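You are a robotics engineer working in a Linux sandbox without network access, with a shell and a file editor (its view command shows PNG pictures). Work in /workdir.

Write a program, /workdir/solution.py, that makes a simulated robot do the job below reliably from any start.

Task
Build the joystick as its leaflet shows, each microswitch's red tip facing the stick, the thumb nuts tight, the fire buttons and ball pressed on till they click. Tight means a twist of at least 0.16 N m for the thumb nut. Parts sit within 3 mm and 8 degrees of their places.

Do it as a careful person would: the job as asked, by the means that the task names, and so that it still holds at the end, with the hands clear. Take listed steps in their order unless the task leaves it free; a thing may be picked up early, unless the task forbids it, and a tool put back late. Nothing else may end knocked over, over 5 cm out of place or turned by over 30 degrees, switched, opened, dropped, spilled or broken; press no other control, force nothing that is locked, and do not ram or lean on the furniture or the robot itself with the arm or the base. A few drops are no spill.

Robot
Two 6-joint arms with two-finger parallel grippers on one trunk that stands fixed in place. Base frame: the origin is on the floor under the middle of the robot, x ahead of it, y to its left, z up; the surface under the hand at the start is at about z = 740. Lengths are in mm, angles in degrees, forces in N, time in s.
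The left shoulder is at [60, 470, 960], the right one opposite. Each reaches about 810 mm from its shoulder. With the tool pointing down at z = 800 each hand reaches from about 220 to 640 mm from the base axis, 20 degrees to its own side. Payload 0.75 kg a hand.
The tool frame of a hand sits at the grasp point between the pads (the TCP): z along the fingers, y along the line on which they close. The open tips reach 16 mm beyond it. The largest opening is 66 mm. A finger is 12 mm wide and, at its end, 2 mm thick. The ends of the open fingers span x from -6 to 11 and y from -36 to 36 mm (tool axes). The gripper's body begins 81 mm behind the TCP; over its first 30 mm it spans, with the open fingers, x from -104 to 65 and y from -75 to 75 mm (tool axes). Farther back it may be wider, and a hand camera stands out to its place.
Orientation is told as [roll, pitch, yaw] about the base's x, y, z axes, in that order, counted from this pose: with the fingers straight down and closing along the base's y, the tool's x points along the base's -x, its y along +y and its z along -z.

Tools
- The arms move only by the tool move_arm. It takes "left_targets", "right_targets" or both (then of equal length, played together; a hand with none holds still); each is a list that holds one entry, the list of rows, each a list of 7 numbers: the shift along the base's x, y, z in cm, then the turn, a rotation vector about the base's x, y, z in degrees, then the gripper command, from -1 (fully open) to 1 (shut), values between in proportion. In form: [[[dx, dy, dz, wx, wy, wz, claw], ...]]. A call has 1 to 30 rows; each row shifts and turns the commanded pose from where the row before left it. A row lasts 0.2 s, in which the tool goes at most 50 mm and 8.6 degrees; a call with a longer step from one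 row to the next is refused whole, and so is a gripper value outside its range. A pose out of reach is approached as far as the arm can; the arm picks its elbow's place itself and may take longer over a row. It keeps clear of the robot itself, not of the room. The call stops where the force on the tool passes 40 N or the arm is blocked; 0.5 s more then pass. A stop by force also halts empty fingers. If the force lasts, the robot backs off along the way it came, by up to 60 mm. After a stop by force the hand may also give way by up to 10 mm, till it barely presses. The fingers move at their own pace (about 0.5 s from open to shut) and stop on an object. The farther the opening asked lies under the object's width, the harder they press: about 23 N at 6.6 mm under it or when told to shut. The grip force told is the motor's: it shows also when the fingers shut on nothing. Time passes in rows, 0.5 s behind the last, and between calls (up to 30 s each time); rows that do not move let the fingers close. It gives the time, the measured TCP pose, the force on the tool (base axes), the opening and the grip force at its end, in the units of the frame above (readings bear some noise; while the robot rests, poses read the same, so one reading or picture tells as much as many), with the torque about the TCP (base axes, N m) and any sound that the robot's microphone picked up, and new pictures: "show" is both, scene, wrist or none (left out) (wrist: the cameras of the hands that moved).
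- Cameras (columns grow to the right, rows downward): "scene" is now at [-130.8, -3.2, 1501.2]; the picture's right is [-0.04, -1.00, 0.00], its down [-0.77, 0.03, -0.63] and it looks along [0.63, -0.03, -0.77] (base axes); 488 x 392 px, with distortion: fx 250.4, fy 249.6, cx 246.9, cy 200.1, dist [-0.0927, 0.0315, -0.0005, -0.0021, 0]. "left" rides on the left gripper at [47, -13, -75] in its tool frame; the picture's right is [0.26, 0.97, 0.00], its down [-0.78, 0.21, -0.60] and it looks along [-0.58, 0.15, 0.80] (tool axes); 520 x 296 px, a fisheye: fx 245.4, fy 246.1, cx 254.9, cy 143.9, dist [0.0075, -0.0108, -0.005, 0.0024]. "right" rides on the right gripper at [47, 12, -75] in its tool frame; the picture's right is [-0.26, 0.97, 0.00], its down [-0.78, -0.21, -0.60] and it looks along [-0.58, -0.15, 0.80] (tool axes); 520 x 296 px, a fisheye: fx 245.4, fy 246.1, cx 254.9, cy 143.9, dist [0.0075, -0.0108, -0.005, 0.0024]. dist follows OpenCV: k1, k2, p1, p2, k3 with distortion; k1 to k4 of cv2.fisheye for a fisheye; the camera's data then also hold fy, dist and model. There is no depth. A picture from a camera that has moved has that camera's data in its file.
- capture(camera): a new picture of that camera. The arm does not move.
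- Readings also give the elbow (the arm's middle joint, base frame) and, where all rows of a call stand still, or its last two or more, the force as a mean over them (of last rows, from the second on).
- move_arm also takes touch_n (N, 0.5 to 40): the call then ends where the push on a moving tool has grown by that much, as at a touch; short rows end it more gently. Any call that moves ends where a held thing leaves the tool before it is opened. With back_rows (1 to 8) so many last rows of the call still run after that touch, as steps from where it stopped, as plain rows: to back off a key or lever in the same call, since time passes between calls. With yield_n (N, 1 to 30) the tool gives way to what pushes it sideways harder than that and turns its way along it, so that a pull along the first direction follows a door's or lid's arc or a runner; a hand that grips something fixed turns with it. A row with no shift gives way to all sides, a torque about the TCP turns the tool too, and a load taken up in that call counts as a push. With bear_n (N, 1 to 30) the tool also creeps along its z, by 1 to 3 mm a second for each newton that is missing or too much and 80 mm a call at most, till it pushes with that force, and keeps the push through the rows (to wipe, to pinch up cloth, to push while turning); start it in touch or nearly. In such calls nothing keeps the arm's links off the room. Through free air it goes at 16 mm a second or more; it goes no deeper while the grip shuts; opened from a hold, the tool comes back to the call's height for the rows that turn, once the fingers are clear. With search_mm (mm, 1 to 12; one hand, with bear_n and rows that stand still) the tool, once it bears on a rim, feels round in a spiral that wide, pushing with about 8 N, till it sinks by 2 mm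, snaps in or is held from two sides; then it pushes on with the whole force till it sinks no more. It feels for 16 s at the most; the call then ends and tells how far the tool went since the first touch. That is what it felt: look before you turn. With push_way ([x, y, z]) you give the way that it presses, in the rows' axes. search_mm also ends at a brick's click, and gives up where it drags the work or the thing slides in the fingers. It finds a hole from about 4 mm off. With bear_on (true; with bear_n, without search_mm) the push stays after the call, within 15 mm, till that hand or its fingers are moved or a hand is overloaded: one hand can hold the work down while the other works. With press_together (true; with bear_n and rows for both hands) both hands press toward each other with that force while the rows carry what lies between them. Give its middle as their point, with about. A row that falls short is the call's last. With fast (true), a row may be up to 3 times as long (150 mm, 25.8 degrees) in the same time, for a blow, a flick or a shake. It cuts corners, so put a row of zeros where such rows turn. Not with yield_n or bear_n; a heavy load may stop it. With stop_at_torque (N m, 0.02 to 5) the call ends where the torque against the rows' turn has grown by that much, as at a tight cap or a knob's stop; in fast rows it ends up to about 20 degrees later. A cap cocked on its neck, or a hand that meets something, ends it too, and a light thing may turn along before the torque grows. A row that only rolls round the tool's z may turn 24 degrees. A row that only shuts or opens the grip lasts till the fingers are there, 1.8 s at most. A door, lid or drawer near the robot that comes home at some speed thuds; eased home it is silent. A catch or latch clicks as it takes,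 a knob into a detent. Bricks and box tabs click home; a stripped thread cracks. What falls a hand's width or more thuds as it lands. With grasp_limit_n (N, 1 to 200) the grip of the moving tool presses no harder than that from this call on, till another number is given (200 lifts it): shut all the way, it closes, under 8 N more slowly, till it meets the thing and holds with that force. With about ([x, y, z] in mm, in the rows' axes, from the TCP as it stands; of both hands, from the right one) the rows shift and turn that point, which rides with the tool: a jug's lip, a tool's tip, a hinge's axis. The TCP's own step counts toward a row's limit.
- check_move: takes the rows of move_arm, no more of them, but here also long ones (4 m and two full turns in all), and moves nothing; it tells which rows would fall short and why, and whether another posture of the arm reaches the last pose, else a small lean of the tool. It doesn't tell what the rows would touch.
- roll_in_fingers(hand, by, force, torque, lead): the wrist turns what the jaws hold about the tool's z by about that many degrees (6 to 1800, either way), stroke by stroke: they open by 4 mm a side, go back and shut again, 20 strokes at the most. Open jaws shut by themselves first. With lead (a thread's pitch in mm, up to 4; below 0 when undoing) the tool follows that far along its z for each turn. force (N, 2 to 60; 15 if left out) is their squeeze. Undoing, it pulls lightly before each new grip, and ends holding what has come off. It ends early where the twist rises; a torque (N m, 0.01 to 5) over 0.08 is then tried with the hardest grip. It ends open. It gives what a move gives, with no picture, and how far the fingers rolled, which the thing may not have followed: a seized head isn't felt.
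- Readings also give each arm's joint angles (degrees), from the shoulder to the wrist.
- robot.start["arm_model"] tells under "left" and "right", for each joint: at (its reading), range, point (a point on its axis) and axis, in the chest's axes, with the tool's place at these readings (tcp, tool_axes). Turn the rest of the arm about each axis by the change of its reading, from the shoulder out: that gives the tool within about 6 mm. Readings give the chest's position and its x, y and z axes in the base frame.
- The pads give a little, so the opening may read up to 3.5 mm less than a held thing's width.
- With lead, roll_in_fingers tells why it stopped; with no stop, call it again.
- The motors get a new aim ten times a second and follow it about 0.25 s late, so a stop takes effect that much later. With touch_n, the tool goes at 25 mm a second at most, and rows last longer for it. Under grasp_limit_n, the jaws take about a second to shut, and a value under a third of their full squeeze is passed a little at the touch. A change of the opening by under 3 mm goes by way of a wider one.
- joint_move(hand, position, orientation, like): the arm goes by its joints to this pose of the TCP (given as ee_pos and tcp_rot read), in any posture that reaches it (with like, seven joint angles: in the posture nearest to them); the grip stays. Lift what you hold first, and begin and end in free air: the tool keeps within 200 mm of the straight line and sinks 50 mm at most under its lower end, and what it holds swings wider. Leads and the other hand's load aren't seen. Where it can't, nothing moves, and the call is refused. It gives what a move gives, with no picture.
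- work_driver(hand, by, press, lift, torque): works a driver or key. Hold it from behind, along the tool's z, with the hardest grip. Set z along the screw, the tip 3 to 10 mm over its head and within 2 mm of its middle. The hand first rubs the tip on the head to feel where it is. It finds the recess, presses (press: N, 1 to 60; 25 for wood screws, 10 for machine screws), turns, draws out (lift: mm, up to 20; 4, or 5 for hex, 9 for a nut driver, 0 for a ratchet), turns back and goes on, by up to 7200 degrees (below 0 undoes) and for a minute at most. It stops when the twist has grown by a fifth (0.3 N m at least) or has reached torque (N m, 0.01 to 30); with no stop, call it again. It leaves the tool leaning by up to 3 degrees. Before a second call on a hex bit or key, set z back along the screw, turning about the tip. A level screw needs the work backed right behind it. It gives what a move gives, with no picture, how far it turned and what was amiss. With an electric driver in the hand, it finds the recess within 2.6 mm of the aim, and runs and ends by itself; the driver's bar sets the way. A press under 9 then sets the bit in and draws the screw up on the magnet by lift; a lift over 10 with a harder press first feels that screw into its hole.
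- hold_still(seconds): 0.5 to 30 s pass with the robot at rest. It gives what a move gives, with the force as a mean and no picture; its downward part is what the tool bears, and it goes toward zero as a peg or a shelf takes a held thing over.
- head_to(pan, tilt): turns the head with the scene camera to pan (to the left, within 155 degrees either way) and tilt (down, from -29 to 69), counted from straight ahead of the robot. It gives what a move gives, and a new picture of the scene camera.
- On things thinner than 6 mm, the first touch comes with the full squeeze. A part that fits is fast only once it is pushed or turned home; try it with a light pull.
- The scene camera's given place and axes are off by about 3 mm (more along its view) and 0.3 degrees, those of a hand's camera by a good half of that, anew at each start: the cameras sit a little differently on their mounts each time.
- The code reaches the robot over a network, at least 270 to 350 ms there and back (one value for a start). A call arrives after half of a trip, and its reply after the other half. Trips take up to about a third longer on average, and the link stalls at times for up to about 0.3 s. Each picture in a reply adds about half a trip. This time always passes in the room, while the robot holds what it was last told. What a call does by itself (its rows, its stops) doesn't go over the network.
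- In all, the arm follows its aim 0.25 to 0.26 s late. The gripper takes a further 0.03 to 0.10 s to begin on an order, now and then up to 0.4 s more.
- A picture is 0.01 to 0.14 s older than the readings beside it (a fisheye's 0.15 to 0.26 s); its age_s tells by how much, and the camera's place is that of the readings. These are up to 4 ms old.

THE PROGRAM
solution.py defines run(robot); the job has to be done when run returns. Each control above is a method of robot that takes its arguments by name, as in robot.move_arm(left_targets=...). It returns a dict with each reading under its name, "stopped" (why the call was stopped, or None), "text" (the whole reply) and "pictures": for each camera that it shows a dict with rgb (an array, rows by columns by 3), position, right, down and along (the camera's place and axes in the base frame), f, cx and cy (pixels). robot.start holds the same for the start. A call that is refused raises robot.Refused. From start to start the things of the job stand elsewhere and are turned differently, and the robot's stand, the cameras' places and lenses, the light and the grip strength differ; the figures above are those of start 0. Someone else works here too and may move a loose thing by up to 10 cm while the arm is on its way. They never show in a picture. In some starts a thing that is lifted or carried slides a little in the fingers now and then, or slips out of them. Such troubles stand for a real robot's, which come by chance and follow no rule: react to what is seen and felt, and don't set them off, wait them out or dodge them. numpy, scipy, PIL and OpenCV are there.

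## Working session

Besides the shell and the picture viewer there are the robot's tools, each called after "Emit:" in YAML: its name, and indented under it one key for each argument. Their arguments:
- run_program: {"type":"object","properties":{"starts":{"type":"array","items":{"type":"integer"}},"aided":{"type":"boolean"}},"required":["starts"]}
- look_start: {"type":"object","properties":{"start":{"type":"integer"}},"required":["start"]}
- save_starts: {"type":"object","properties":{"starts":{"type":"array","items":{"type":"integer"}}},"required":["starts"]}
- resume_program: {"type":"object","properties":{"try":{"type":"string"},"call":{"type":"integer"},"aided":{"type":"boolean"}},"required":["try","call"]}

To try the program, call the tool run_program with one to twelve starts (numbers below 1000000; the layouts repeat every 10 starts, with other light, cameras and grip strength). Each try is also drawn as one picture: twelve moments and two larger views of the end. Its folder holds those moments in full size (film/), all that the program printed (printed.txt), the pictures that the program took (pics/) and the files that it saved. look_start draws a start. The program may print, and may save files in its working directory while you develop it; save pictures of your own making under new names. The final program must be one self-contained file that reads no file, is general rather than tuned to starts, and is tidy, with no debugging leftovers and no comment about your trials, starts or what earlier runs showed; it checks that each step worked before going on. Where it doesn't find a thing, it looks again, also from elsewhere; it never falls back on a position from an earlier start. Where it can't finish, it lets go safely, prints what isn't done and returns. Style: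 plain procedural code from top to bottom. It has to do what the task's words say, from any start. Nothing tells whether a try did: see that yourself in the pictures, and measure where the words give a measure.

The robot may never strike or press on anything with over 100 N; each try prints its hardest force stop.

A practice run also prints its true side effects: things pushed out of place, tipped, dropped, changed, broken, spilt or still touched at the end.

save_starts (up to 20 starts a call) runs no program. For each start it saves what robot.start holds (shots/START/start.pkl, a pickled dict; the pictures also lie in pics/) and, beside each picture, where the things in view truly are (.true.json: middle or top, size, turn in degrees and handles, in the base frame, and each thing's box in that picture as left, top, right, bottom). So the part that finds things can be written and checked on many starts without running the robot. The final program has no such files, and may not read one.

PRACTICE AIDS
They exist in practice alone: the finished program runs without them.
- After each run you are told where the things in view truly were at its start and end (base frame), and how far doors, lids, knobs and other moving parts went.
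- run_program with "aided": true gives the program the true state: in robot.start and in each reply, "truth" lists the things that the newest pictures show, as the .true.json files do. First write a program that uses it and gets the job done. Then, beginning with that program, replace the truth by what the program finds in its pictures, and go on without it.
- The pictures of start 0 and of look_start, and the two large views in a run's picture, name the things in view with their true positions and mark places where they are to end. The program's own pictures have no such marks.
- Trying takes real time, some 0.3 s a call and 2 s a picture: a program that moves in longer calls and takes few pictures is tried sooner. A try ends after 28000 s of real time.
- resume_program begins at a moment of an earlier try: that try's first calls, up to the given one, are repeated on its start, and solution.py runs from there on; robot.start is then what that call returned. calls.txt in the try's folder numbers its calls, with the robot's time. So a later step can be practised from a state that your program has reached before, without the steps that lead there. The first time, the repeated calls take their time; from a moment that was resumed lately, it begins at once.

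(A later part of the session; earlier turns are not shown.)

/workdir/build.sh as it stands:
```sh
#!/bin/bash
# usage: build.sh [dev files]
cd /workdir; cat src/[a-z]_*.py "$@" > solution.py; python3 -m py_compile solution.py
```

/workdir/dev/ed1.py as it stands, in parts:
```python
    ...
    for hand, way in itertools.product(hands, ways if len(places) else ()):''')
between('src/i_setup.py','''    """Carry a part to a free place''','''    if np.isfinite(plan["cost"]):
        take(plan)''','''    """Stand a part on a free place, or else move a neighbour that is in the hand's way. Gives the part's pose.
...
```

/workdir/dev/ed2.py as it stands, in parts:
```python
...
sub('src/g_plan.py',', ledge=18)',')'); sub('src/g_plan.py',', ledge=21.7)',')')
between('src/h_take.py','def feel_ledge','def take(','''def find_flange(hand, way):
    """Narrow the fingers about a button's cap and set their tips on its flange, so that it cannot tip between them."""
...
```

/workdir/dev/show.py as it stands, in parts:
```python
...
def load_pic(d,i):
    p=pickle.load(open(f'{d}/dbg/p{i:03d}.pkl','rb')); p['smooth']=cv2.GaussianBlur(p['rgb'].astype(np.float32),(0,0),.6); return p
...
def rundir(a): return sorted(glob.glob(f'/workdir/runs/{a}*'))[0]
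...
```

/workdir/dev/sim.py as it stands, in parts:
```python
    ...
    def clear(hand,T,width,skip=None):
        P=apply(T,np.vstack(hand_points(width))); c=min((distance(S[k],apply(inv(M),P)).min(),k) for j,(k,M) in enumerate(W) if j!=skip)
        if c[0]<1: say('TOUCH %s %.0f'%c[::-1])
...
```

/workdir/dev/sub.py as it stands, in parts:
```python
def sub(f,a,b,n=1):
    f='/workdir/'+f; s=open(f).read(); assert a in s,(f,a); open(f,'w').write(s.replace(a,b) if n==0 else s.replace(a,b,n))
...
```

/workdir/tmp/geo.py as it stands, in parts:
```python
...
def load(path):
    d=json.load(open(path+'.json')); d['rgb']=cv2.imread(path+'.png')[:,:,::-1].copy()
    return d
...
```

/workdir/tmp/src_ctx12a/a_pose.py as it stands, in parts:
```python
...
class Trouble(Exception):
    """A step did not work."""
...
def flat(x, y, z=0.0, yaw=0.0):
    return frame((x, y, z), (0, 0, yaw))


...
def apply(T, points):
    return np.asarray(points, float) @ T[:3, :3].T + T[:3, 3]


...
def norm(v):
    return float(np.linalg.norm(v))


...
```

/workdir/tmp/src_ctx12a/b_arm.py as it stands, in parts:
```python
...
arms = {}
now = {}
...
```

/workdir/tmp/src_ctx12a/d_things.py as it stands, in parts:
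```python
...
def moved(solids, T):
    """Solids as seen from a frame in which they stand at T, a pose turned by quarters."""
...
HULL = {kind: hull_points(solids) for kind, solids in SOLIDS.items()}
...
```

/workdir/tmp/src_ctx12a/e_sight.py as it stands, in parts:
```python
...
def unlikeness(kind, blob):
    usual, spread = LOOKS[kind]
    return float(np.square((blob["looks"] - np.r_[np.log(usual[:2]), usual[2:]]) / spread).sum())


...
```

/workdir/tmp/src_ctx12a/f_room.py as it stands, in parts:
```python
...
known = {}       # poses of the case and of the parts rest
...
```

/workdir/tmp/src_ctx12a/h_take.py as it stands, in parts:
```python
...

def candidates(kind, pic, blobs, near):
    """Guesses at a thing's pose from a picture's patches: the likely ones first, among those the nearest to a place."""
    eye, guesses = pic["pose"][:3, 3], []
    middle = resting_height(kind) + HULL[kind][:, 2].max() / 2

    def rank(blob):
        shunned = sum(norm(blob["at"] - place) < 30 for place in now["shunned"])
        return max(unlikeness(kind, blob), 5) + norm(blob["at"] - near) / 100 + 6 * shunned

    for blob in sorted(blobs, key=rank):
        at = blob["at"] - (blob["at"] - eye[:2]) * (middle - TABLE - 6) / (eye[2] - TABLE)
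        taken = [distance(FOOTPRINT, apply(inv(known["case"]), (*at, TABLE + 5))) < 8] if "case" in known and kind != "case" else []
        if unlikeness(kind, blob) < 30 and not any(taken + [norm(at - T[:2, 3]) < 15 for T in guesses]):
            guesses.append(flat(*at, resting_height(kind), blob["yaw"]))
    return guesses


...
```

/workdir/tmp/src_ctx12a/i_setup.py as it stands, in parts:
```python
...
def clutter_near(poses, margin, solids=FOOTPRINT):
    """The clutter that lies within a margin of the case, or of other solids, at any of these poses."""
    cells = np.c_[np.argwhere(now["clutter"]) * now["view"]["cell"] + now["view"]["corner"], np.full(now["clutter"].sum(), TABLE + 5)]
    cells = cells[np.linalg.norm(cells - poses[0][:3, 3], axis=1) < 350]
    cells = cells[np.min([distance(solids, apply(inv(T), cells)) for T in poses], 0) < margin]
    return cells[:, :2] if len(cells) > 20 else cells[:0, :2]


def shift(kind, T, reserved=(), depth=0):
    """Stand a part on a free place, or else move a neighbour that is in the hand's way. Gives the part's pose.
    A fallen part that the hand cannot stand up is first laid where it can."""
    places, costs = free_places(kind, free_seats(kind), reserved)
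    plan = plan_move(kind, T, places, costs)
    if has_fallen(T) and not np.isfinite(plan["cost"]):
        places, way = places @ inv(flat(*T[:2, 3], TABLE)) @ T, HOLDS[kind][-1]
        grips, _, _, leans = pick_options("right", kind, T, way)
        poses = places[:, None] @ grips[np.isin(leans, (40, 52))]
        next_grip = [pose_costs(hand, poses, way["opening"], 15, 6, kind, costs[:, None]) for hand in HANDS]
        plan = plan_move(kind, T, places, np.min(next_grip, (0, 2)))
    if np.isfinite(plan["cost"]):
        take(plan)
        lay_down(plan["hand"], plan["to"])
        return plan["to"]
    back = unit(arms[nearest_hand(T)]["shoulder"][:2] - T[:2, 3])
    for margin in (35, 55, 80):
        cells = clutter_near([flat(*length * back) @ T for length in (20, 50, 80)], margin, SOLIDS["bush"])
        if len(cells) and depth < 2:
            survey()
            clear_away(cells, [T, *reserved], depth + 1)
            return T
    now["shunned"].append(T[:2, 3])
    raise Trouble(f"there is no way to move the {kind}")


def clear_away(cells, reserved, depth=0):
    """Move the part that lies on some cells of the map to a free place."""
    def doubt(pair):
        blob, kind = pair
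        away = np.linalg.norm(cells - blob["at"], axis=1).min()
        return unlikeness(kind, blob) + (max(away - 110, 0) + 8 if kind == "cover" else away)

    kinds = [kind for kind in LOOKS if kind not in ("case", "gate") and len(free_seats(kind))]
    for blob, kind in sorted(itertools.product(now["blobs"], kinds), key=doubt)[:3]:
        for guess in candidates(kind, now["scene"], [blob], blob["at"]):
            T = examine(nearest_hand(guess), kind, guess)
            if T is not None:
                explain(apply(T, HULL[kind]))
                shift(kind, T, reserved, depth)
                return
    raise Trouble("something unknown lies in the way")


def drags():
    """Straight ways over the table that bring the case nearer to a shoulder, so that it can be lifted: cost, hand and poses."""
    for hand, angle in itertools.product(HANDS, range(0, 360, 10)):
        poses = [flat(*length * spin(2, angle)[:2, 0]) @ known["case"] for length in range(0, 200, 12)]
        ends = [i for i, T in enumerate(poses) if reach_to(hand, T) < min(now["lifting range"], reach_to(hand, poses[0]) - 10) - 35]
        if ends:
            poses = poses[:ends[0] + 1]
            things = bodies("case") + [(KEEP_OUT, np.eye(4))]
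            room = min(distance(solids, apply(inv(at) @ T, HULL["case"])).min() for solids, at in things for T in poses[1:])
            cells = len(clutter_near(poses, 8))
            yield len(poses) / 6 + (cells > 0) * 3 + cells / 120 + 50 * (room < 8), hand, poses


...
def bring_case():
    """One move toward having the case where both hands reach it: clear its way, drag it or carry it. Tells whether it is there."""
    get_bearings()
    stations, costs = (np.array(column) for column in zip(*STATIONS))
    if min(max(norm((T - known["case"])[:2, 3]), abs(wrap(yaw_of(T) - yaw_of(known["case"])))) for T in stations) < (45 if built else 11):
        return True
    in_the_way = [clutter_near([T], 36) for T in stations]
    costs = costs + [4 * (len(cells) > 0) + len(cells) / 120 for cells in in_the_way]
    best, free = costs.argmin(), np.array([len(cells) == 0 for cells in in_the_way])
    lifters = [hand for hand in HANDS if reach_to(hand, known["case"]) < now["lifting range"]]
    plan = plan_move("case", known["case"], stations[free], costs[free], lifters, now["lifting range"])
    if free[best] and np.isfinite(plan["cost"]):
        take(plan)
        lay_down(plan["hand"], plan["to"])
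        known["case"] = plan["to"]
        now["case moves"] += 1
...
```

View /workdir/tmp/a.png

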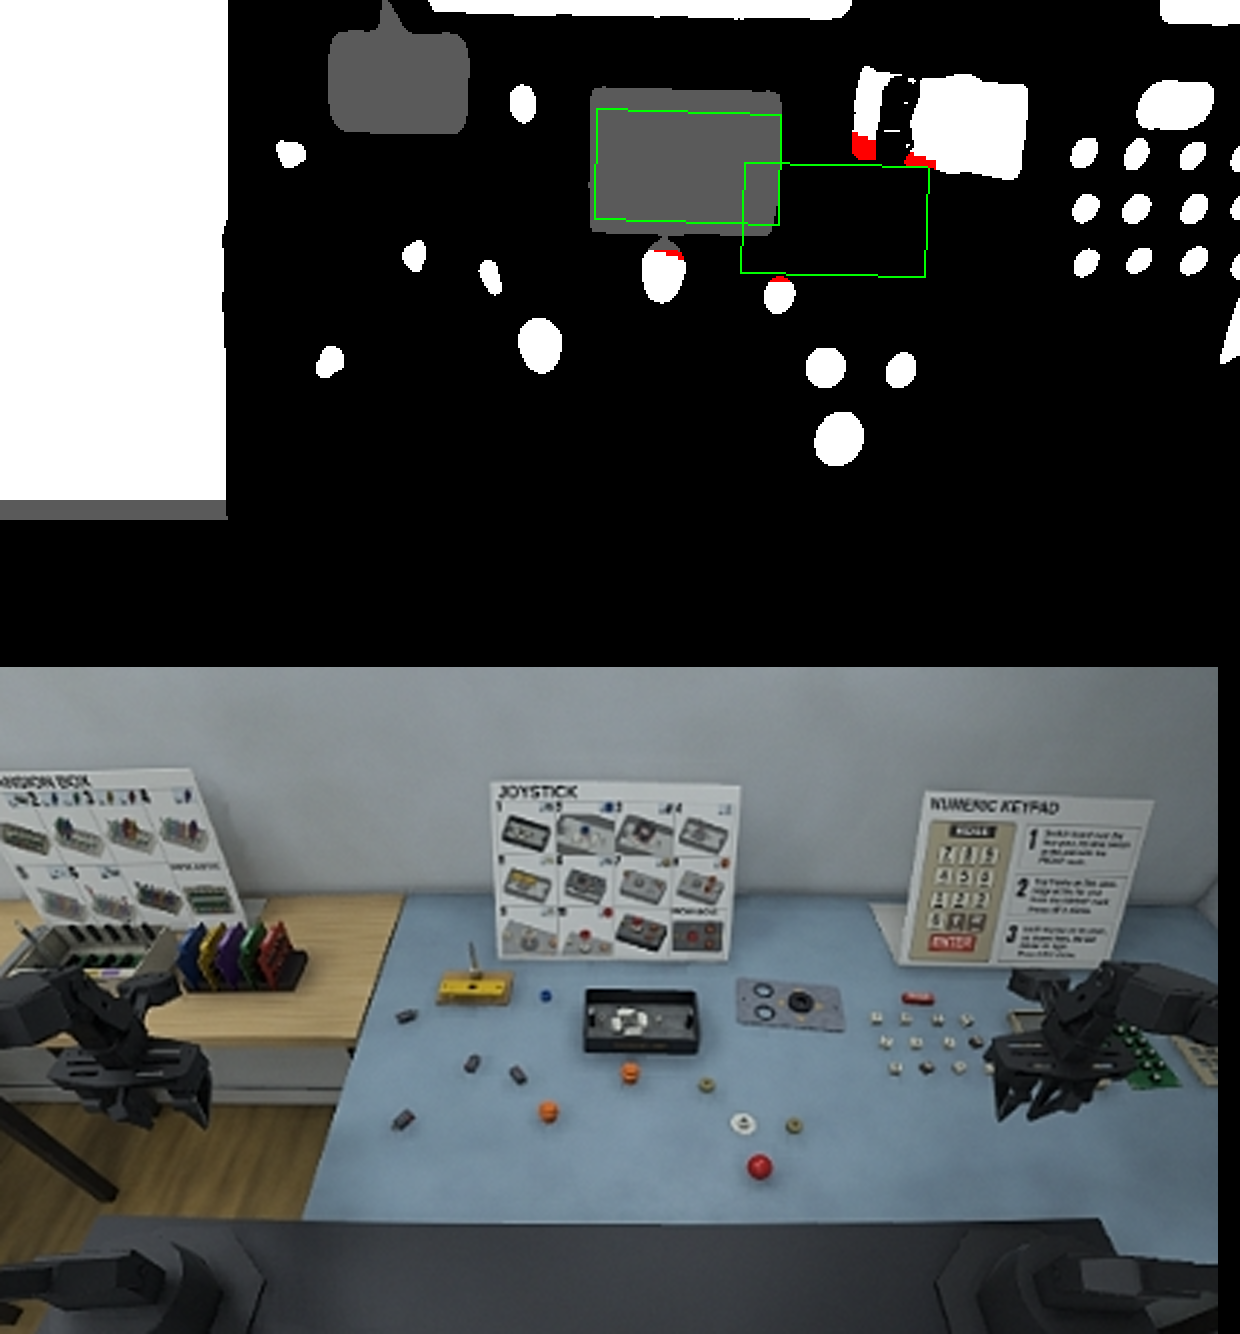

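```bash
cd /workdir && cat > tmp/ed3.py <<'EOF'
import sys; sys.path.insert(0, 'dev')
from sub import sub
sub('src/h_take.py', '''def candidates(kind, pic, blobs, near):''', '''def shunning(places):
    """How often what lies at some places could not be moved."""
    return sum(np.linalg.norm(np.reshape(places, (-1, 1, 2)) - points, axis=2).min(initial=np.inf) < 20 for points in now["shunned"])


def candidates(kind, pic, blobs, near):''')
sub('src/h_take.py', '''        shunned = sum(norm(blob["at"] - place) < 30 for place in now["shunned"])
        return max(unlikeness(kind, blob), 5) + norm(blob["at"] - near) / 100 + 6 * shunned
''', '''        return max(unlikeness(kind, blob), 5) + norm(blob["at"] - near) / 100 + 6 * shunning(blob["at"])
''')
sub('src/i_setup.py', '''    now["shunned"].append(T[:2, 3])
''', '''    now["shunned"].append(apply(T, HULL[kind])[:, :2])
''')
sub('src/i_setup.py', '''    raise Trouble("something unknown lies in the way")
''', '''    now["shunned"].append(cells)
    raise Trouble("something unknown lies in the way")
''')
sub('src/i_setup.py', '''            cells = len(clutter_near(poses, 8))
            yield len(poses) / 6 + (cells > 0) * 3 + cells / 120 + 50 * (room < 8), hand, poses
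''', '''            cells = clutter_near(poses, 8)
            yield len(poses) / 6 + 3 * (len(cells) > 0) + len(cells) / 120 + 8 * shunning(cells) + 50 * (room < 8), hand, poses
''')
sub('src/i_setup.py', '''[4 * (len(cells) > 0) + len(cells) / 120 for cells in in_the_way]''', '''[4 * (len(cells) > 0) + len(cells) / 120 + 8 * shunning(cells) for cells in in_the_way]''')
EOF
python3 tmp/ed3.py; ./build.sh; cat dev/sim.py | head -90
cat > dev/dead71.py <<'EOF'
import lib; from show import *
G = bring_case.__globals__
d = rundir('050_start71')
s=pickle.load(open(d+'/cp_case_44.pkl','rb')); arms.update(s['arms']); now.clear(); now.update(s['now']); known.clear(); known.update(s['known'])
sc = load_pic(d, 20)
G['develop'] = lambda c: sc
G['survey'] = G['get_bearings'] = read_table
things = [('cover', flat(620, -349, 740, 83)), ('button', flat(461, -44, 740)), ('nut', flat(444, -160, 740))]
def ex(hand, kind, guess, *a, **k):
    for k2, T in things:
        if k2 == kind and norm((T - guess)[:2, 3]) < 35: return T
G['examine'] = ex
G['take'] = lambda p, **k: print('take', p['kind'], p['at'][:2, 3], '->', p['to'][:2, 3]); G['lay_down'] = lambda h, p: None
for i in range(2):
    try: print(bring_case())
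    except Trouble as t: print('trouble', t)
EOF
cd dev; python3 dead71.py
```

```text
"""sim.py first count : the planner on random layouts, with perfect arms and eyes"""
import lib; from lib import *
from plan import state
import multiprocessing as mp, time, traceback, os
KEY=[block(0,0,9,9,0,11,GREY)]
S=dict(SOLIDS,key=KEY); H=dict(HULL,key=hull_points(KEY))
BOX=dict(case=(360,610,-100,170),cover=(590,655,-380,-95),rest=(480,635,115,345),bush=(330,645,-105,285),switch=(335,705,-50,520),washer=(335,680,-290,40),nut=(295,670,-410,110),button=(350,680,-450,195),ball=(295,475,-220,40))
def ring(k,T): return apply(T,H[k])*(1,1,0)
def gap(k,T,k2,T2):
    a,b=ring(k,T)[:,:2],cv2.convexHull(ring(k2,T2)[:,:2].astype(np.float32))
    if norm(T[:2,3]-T2[:2,3])>260: return 99
    a=cv2.convexHull(a.astype(np.float32)); 
    return min(min(-cv2.pointPolygonTest(q,tuple(map(float,p)),True) for p in r[:,0]) for q,r in ((a,b),(b,a)))
def layout(rng):
    W=[('key',flat(480+55*i,-318-80*j,TABLE,0)) for i in range(2) for j in range(rng.integers(0,2),3)] if rng.random()<.5 else []
    for k in ['rest','cover','case','bush']+['switch']*4+['washer','nut','button','nut','button','ball']:
        for _ in range(3000):
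            x0,x1,y0,y1=BOX[k]; yaw=rng.uniform(-110,-55) if k=='rest' else rng.uniform(-20,20)+rng.choice([-90,90]) if k=='cover' else rng.uniform(0,360)
            T=flat(rng.uniform(x0,x1),rng.uniform(y0,y1),TABLE+18*(k=='rest'),yaw)
            if k=='cover': T=T@flat(-18,0)
            if min(reach_to(h,T) for h in HANDS)<(730 if k not in('case','rest','cover') else 690) and all(gap(k,T,*w)>24 for w in W): break
        if os.environ.get('FALL') and k in FALLEN and not any(w[0]==k for w in W):
            M=frame(turn=(0,FALLEN[k],0))@flat(0,0,-HULL[k][:,2].max()/2); T=T@flat(0,0,-apply(M,HULL[k])[:,2].min())@M
        W.append((k,T))
        if k=='rest': W+=[('gate',T),('shaft',T@SHAFT_ON_REST)]
    return W
def one(seed,verbose=False):
    rng=np.random.default_rng(seed); state('038_start10',200); head=now['scene']; W=layout(rng); known.clear(); built.clear(); sightings[:]=[0,0]; L=[]
    now.update({'shunned':[],'lifting range':LIFTING_RANGE,'gate taken':False,'shaft taken':False,'unchecked':None}); [now.pop(k,0) for k in ('case was','rest was')]
    Q={}
    for h in HANDS: arms[h]['offset']=np.clip(rng.normal(size=6)*[1,1.3,1.3,1.3,1.3,2.5],-2.7,2.7); Q[h]=parking(h); arms[h]['held']=None
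    def say(s):
        L.append(s)
        if verbose: print(s)
    def things(): return W+[(k,T@seat) for kk,T in W if kk=='case' for k,seat in built]
    def tv(pic,corner,size,cell):
        shape=np.round(np.array(size)/cell).astype(int); v=dict(corner=np.array(corner),cell=cell,seen=np.ones(shape,bool),pic=pic); m=np.zeros(shape,np.uint8)
        if pic is not head:
            X,Y=np.indices(shape)*cell+np.reshape(corner,(2,1,1)); v['seen']=sample(pic['free'],project(pic,np.stack([X,Y,0*X+746],-1)))==255
        for k,T in things():
            if pic is head or norm(T[:2,3]-pic['pose'][:2,3])<330:
                for s in S[k]: m|=silhouette(pic,v,apply(T,hull_points([s])))
        v['masks']=dict(any=(cv2.dilate(m,np.ones((3,3) if pic is head else (1,1),np.uint8))>0)&v['seen']); return v
    def blobs(view,hidden=None):
        eye=view['pic']['pose'][:3,3]; out=[]
        for k,T in W:
            if k in LOOKS:
                z=T[2,3]+H[k][:,2].max()/2; u=LOOKS[k][0]
                out.append(dict(at=eye[:2]+(T[:2,3]-eye[:2])*(746-eye[2])/(z-eye[2]),yaw=yaw_of(T),looks=np.r_[np.log(u[:2]),u[2:]]))
        return out
    free={h:next(p['free'] for p in (pickle.load(open(f,'rb')) for f in sorted(glob.glob('/workdir/runs/038_start10/dbg/p0[01]*'))) if p['camera']==h and p['width']>60) for h in HANDS}
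    cam=pickle.load(open('/workdir/runs/038_start10/dbg/p001.pkl','rb'))
    def dev(c): return head if c=='scene' else dict(cam,pose=forward(c,Q[c])@arms[c]['mount'],free=free[c])
    def nearest(k,T): return min((i for i,w in enumerate(W) if w[0]==k),key=lambda i:norm(W[i][1][:2,3]-T[:2,3]),default=None)
    def examine_(hand,kind,guess,heading=None,sure=False):
        pic=look_at(hand,guess[:3,3]+10*UP,1.45 if kind in LARGE else 1.1,heading); i=nearest(kind,guess)
        if i is None or norm(W[i][1][:2,3]-guess[:2,3])>38: say('miss '+kind); return None
        if kind=='gate' and not now['gate taken']: known['rest']=W[i][1]
        trim_map(pic,W[i][1]); return W[i][1]
    def clear(hand,T,width,skip=None):
        P=apply(T,np.vstack(hand_points(width))); c=min((distance(S[k],apply(inv(M),P)).min(),k) for j,(k,M) in enumerate(W) if j!=skip)
        if c[0]<1: say('TOUCH %s %.0f'%c[::-1])
    def take_(plan,lift=22):
        i=nearest(plan['kind'],plan['at']); h=plan['hand']; T=plan['at']@plan['grip']; clear(h,T,plan['way']['opening'],i); Q[h]=solve(h,T)
        say('f'*int(has_fallen(plan['at']))+'F'*int(has_fallen(plan.get('to',np.eye(4))))+'%s%s:%.0f'%('' if 'to' not in plan else 'move-' if lift else 'drag-',plan['kind'],plan['cost'])); W.pop(i); now[plan['kind']+' taken']=True
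        arms[h]['held']=dict(kind=plan['kind'],way=plan['way'],pose=inv(plan['grip']))
    def down(hand,place):
        k=arms[hand]['held']['kind']; g=min((gap(k,place,*w),w[0]) for w in W); clear(hand,place@inv(arms[hand]['held']['pose']),arms[hand]['held']['way']['opening'])
        if g[0]<3: say('ON %s %.0f'%g[::-1])
        verbose and print('@',place[:2,3].round(),[(kk,T[:2,3].round()) for kk,T in W if kk in ('case',g[1]) and g[0]<3]); W.append((k,place)); arms[hand]['held']=None
    def put(hand):
        held=arms[hand]['held']; turned,costs=seat_costs(hand,held['kind'],free_seats(held['kind']),inv(held['pose'])[None])
        built.append((held['kind'],turned[costs.argmin()])); arms[hand]['held']=None; now['unchecked']=dict(hand=hand)
    def glide_(hand,goal,**k): Q[hand]=solve(hand,goal)
    def let(hand,*a): down(hand,(lambda T:flat(*T[:2,3],TABLE,yaw_of(T)))(forward(hand,Q[hand])@arms[hand]['held']['pose']))
    for n,f in dict(top_view=tv,blobs_in=blobs,develop=dev,snap=dev,call=lambda *a,**k:0,joints=lambda h:Q[h],travel=lambda h,q,**k:Q.update({h:q}),examine=examine_,take=take_,lay_down=down,put_in=put,glide=glide_,let_go=let,
        bring_home=lambda h:now.update(unchecked=None),study_case=lambda *a:0,see_case=lambda *a:0,check_grip=lambda h:0,locate=lambda p,s,g,*a:(W[nearest('case',g[0])][1],1,0),print=lambda s:say('!'+s[17:])).items():
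        REAL.setdefault(n,getattr(lib,n,print)); setattr(lib,n,f)
    try:
        persist(get_ready)
        for kind in STEPS: persist(build_in,kind)
        ok=True
    except Trouble as t: say('FAIL %s'%t); ok=False
    except Exception: say('FAIL '+traceback.format_exc()[-400:]); ok=False
    if verbose:
        draw(W); k=L[-1].split()[-1][:-1] if L[-1][-1]=='.' else L[-1].split()[-1]
        for kk,T in W:
            if kk==k and not ok:
                for hand in HANDS:
                  for way in HOLDS[k]:
trouble there is no way to move the cover
take button [461. -44.] -> [ 290. -300.]
False
```

```bash
cd /workdir/dev && nproc && time OMP_NUM_THREADS=1 timeout 170 python3 sim.py 0 48 2>&1 | tail -12 | cut -c1-260; cd ..; ./build.sh; python3 -m pyflakes solution.py 2>&1 | head; grep -n "log(\|truth\|pickle\|open(" solution.py | head; cp solution.py tmp/final_C.py; rm -rf tmp/src_ctx12b; cp -r src tmp/src_ctx12b
```

```text
2
python3.13: No module named pyflakes
694:    r, g, b = np.moveaxis(np.log(sample(pic["smooth"], uv) + 10), -1, 0)
719:            looks = np.r_[np.log(np.sort(sides)[::-1] + view["cell"]), np.median(tone[strength >= np.median(strength)], 0)]
740:    return float(np.square((blob["looks"] - np.r_[np.log(usual[:2]), usual[2:]]) / spread).sum())
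1539:    turn = turns[np.log((tones.mean(2) + 10) / (sample(before["smooth"], uv[None, top]).mean(2) + 10)).std(1).argmin()]
real	2m50.018s
user	0m0.431s
sys	0m0.069s
```

```bash
cd /workdir && pkill -f sim.py; sleep 1; ps aux | grep -c "[s]im.py"; cmp solution.py tmp/final_C.py && echo same
```

```text
0
same
```

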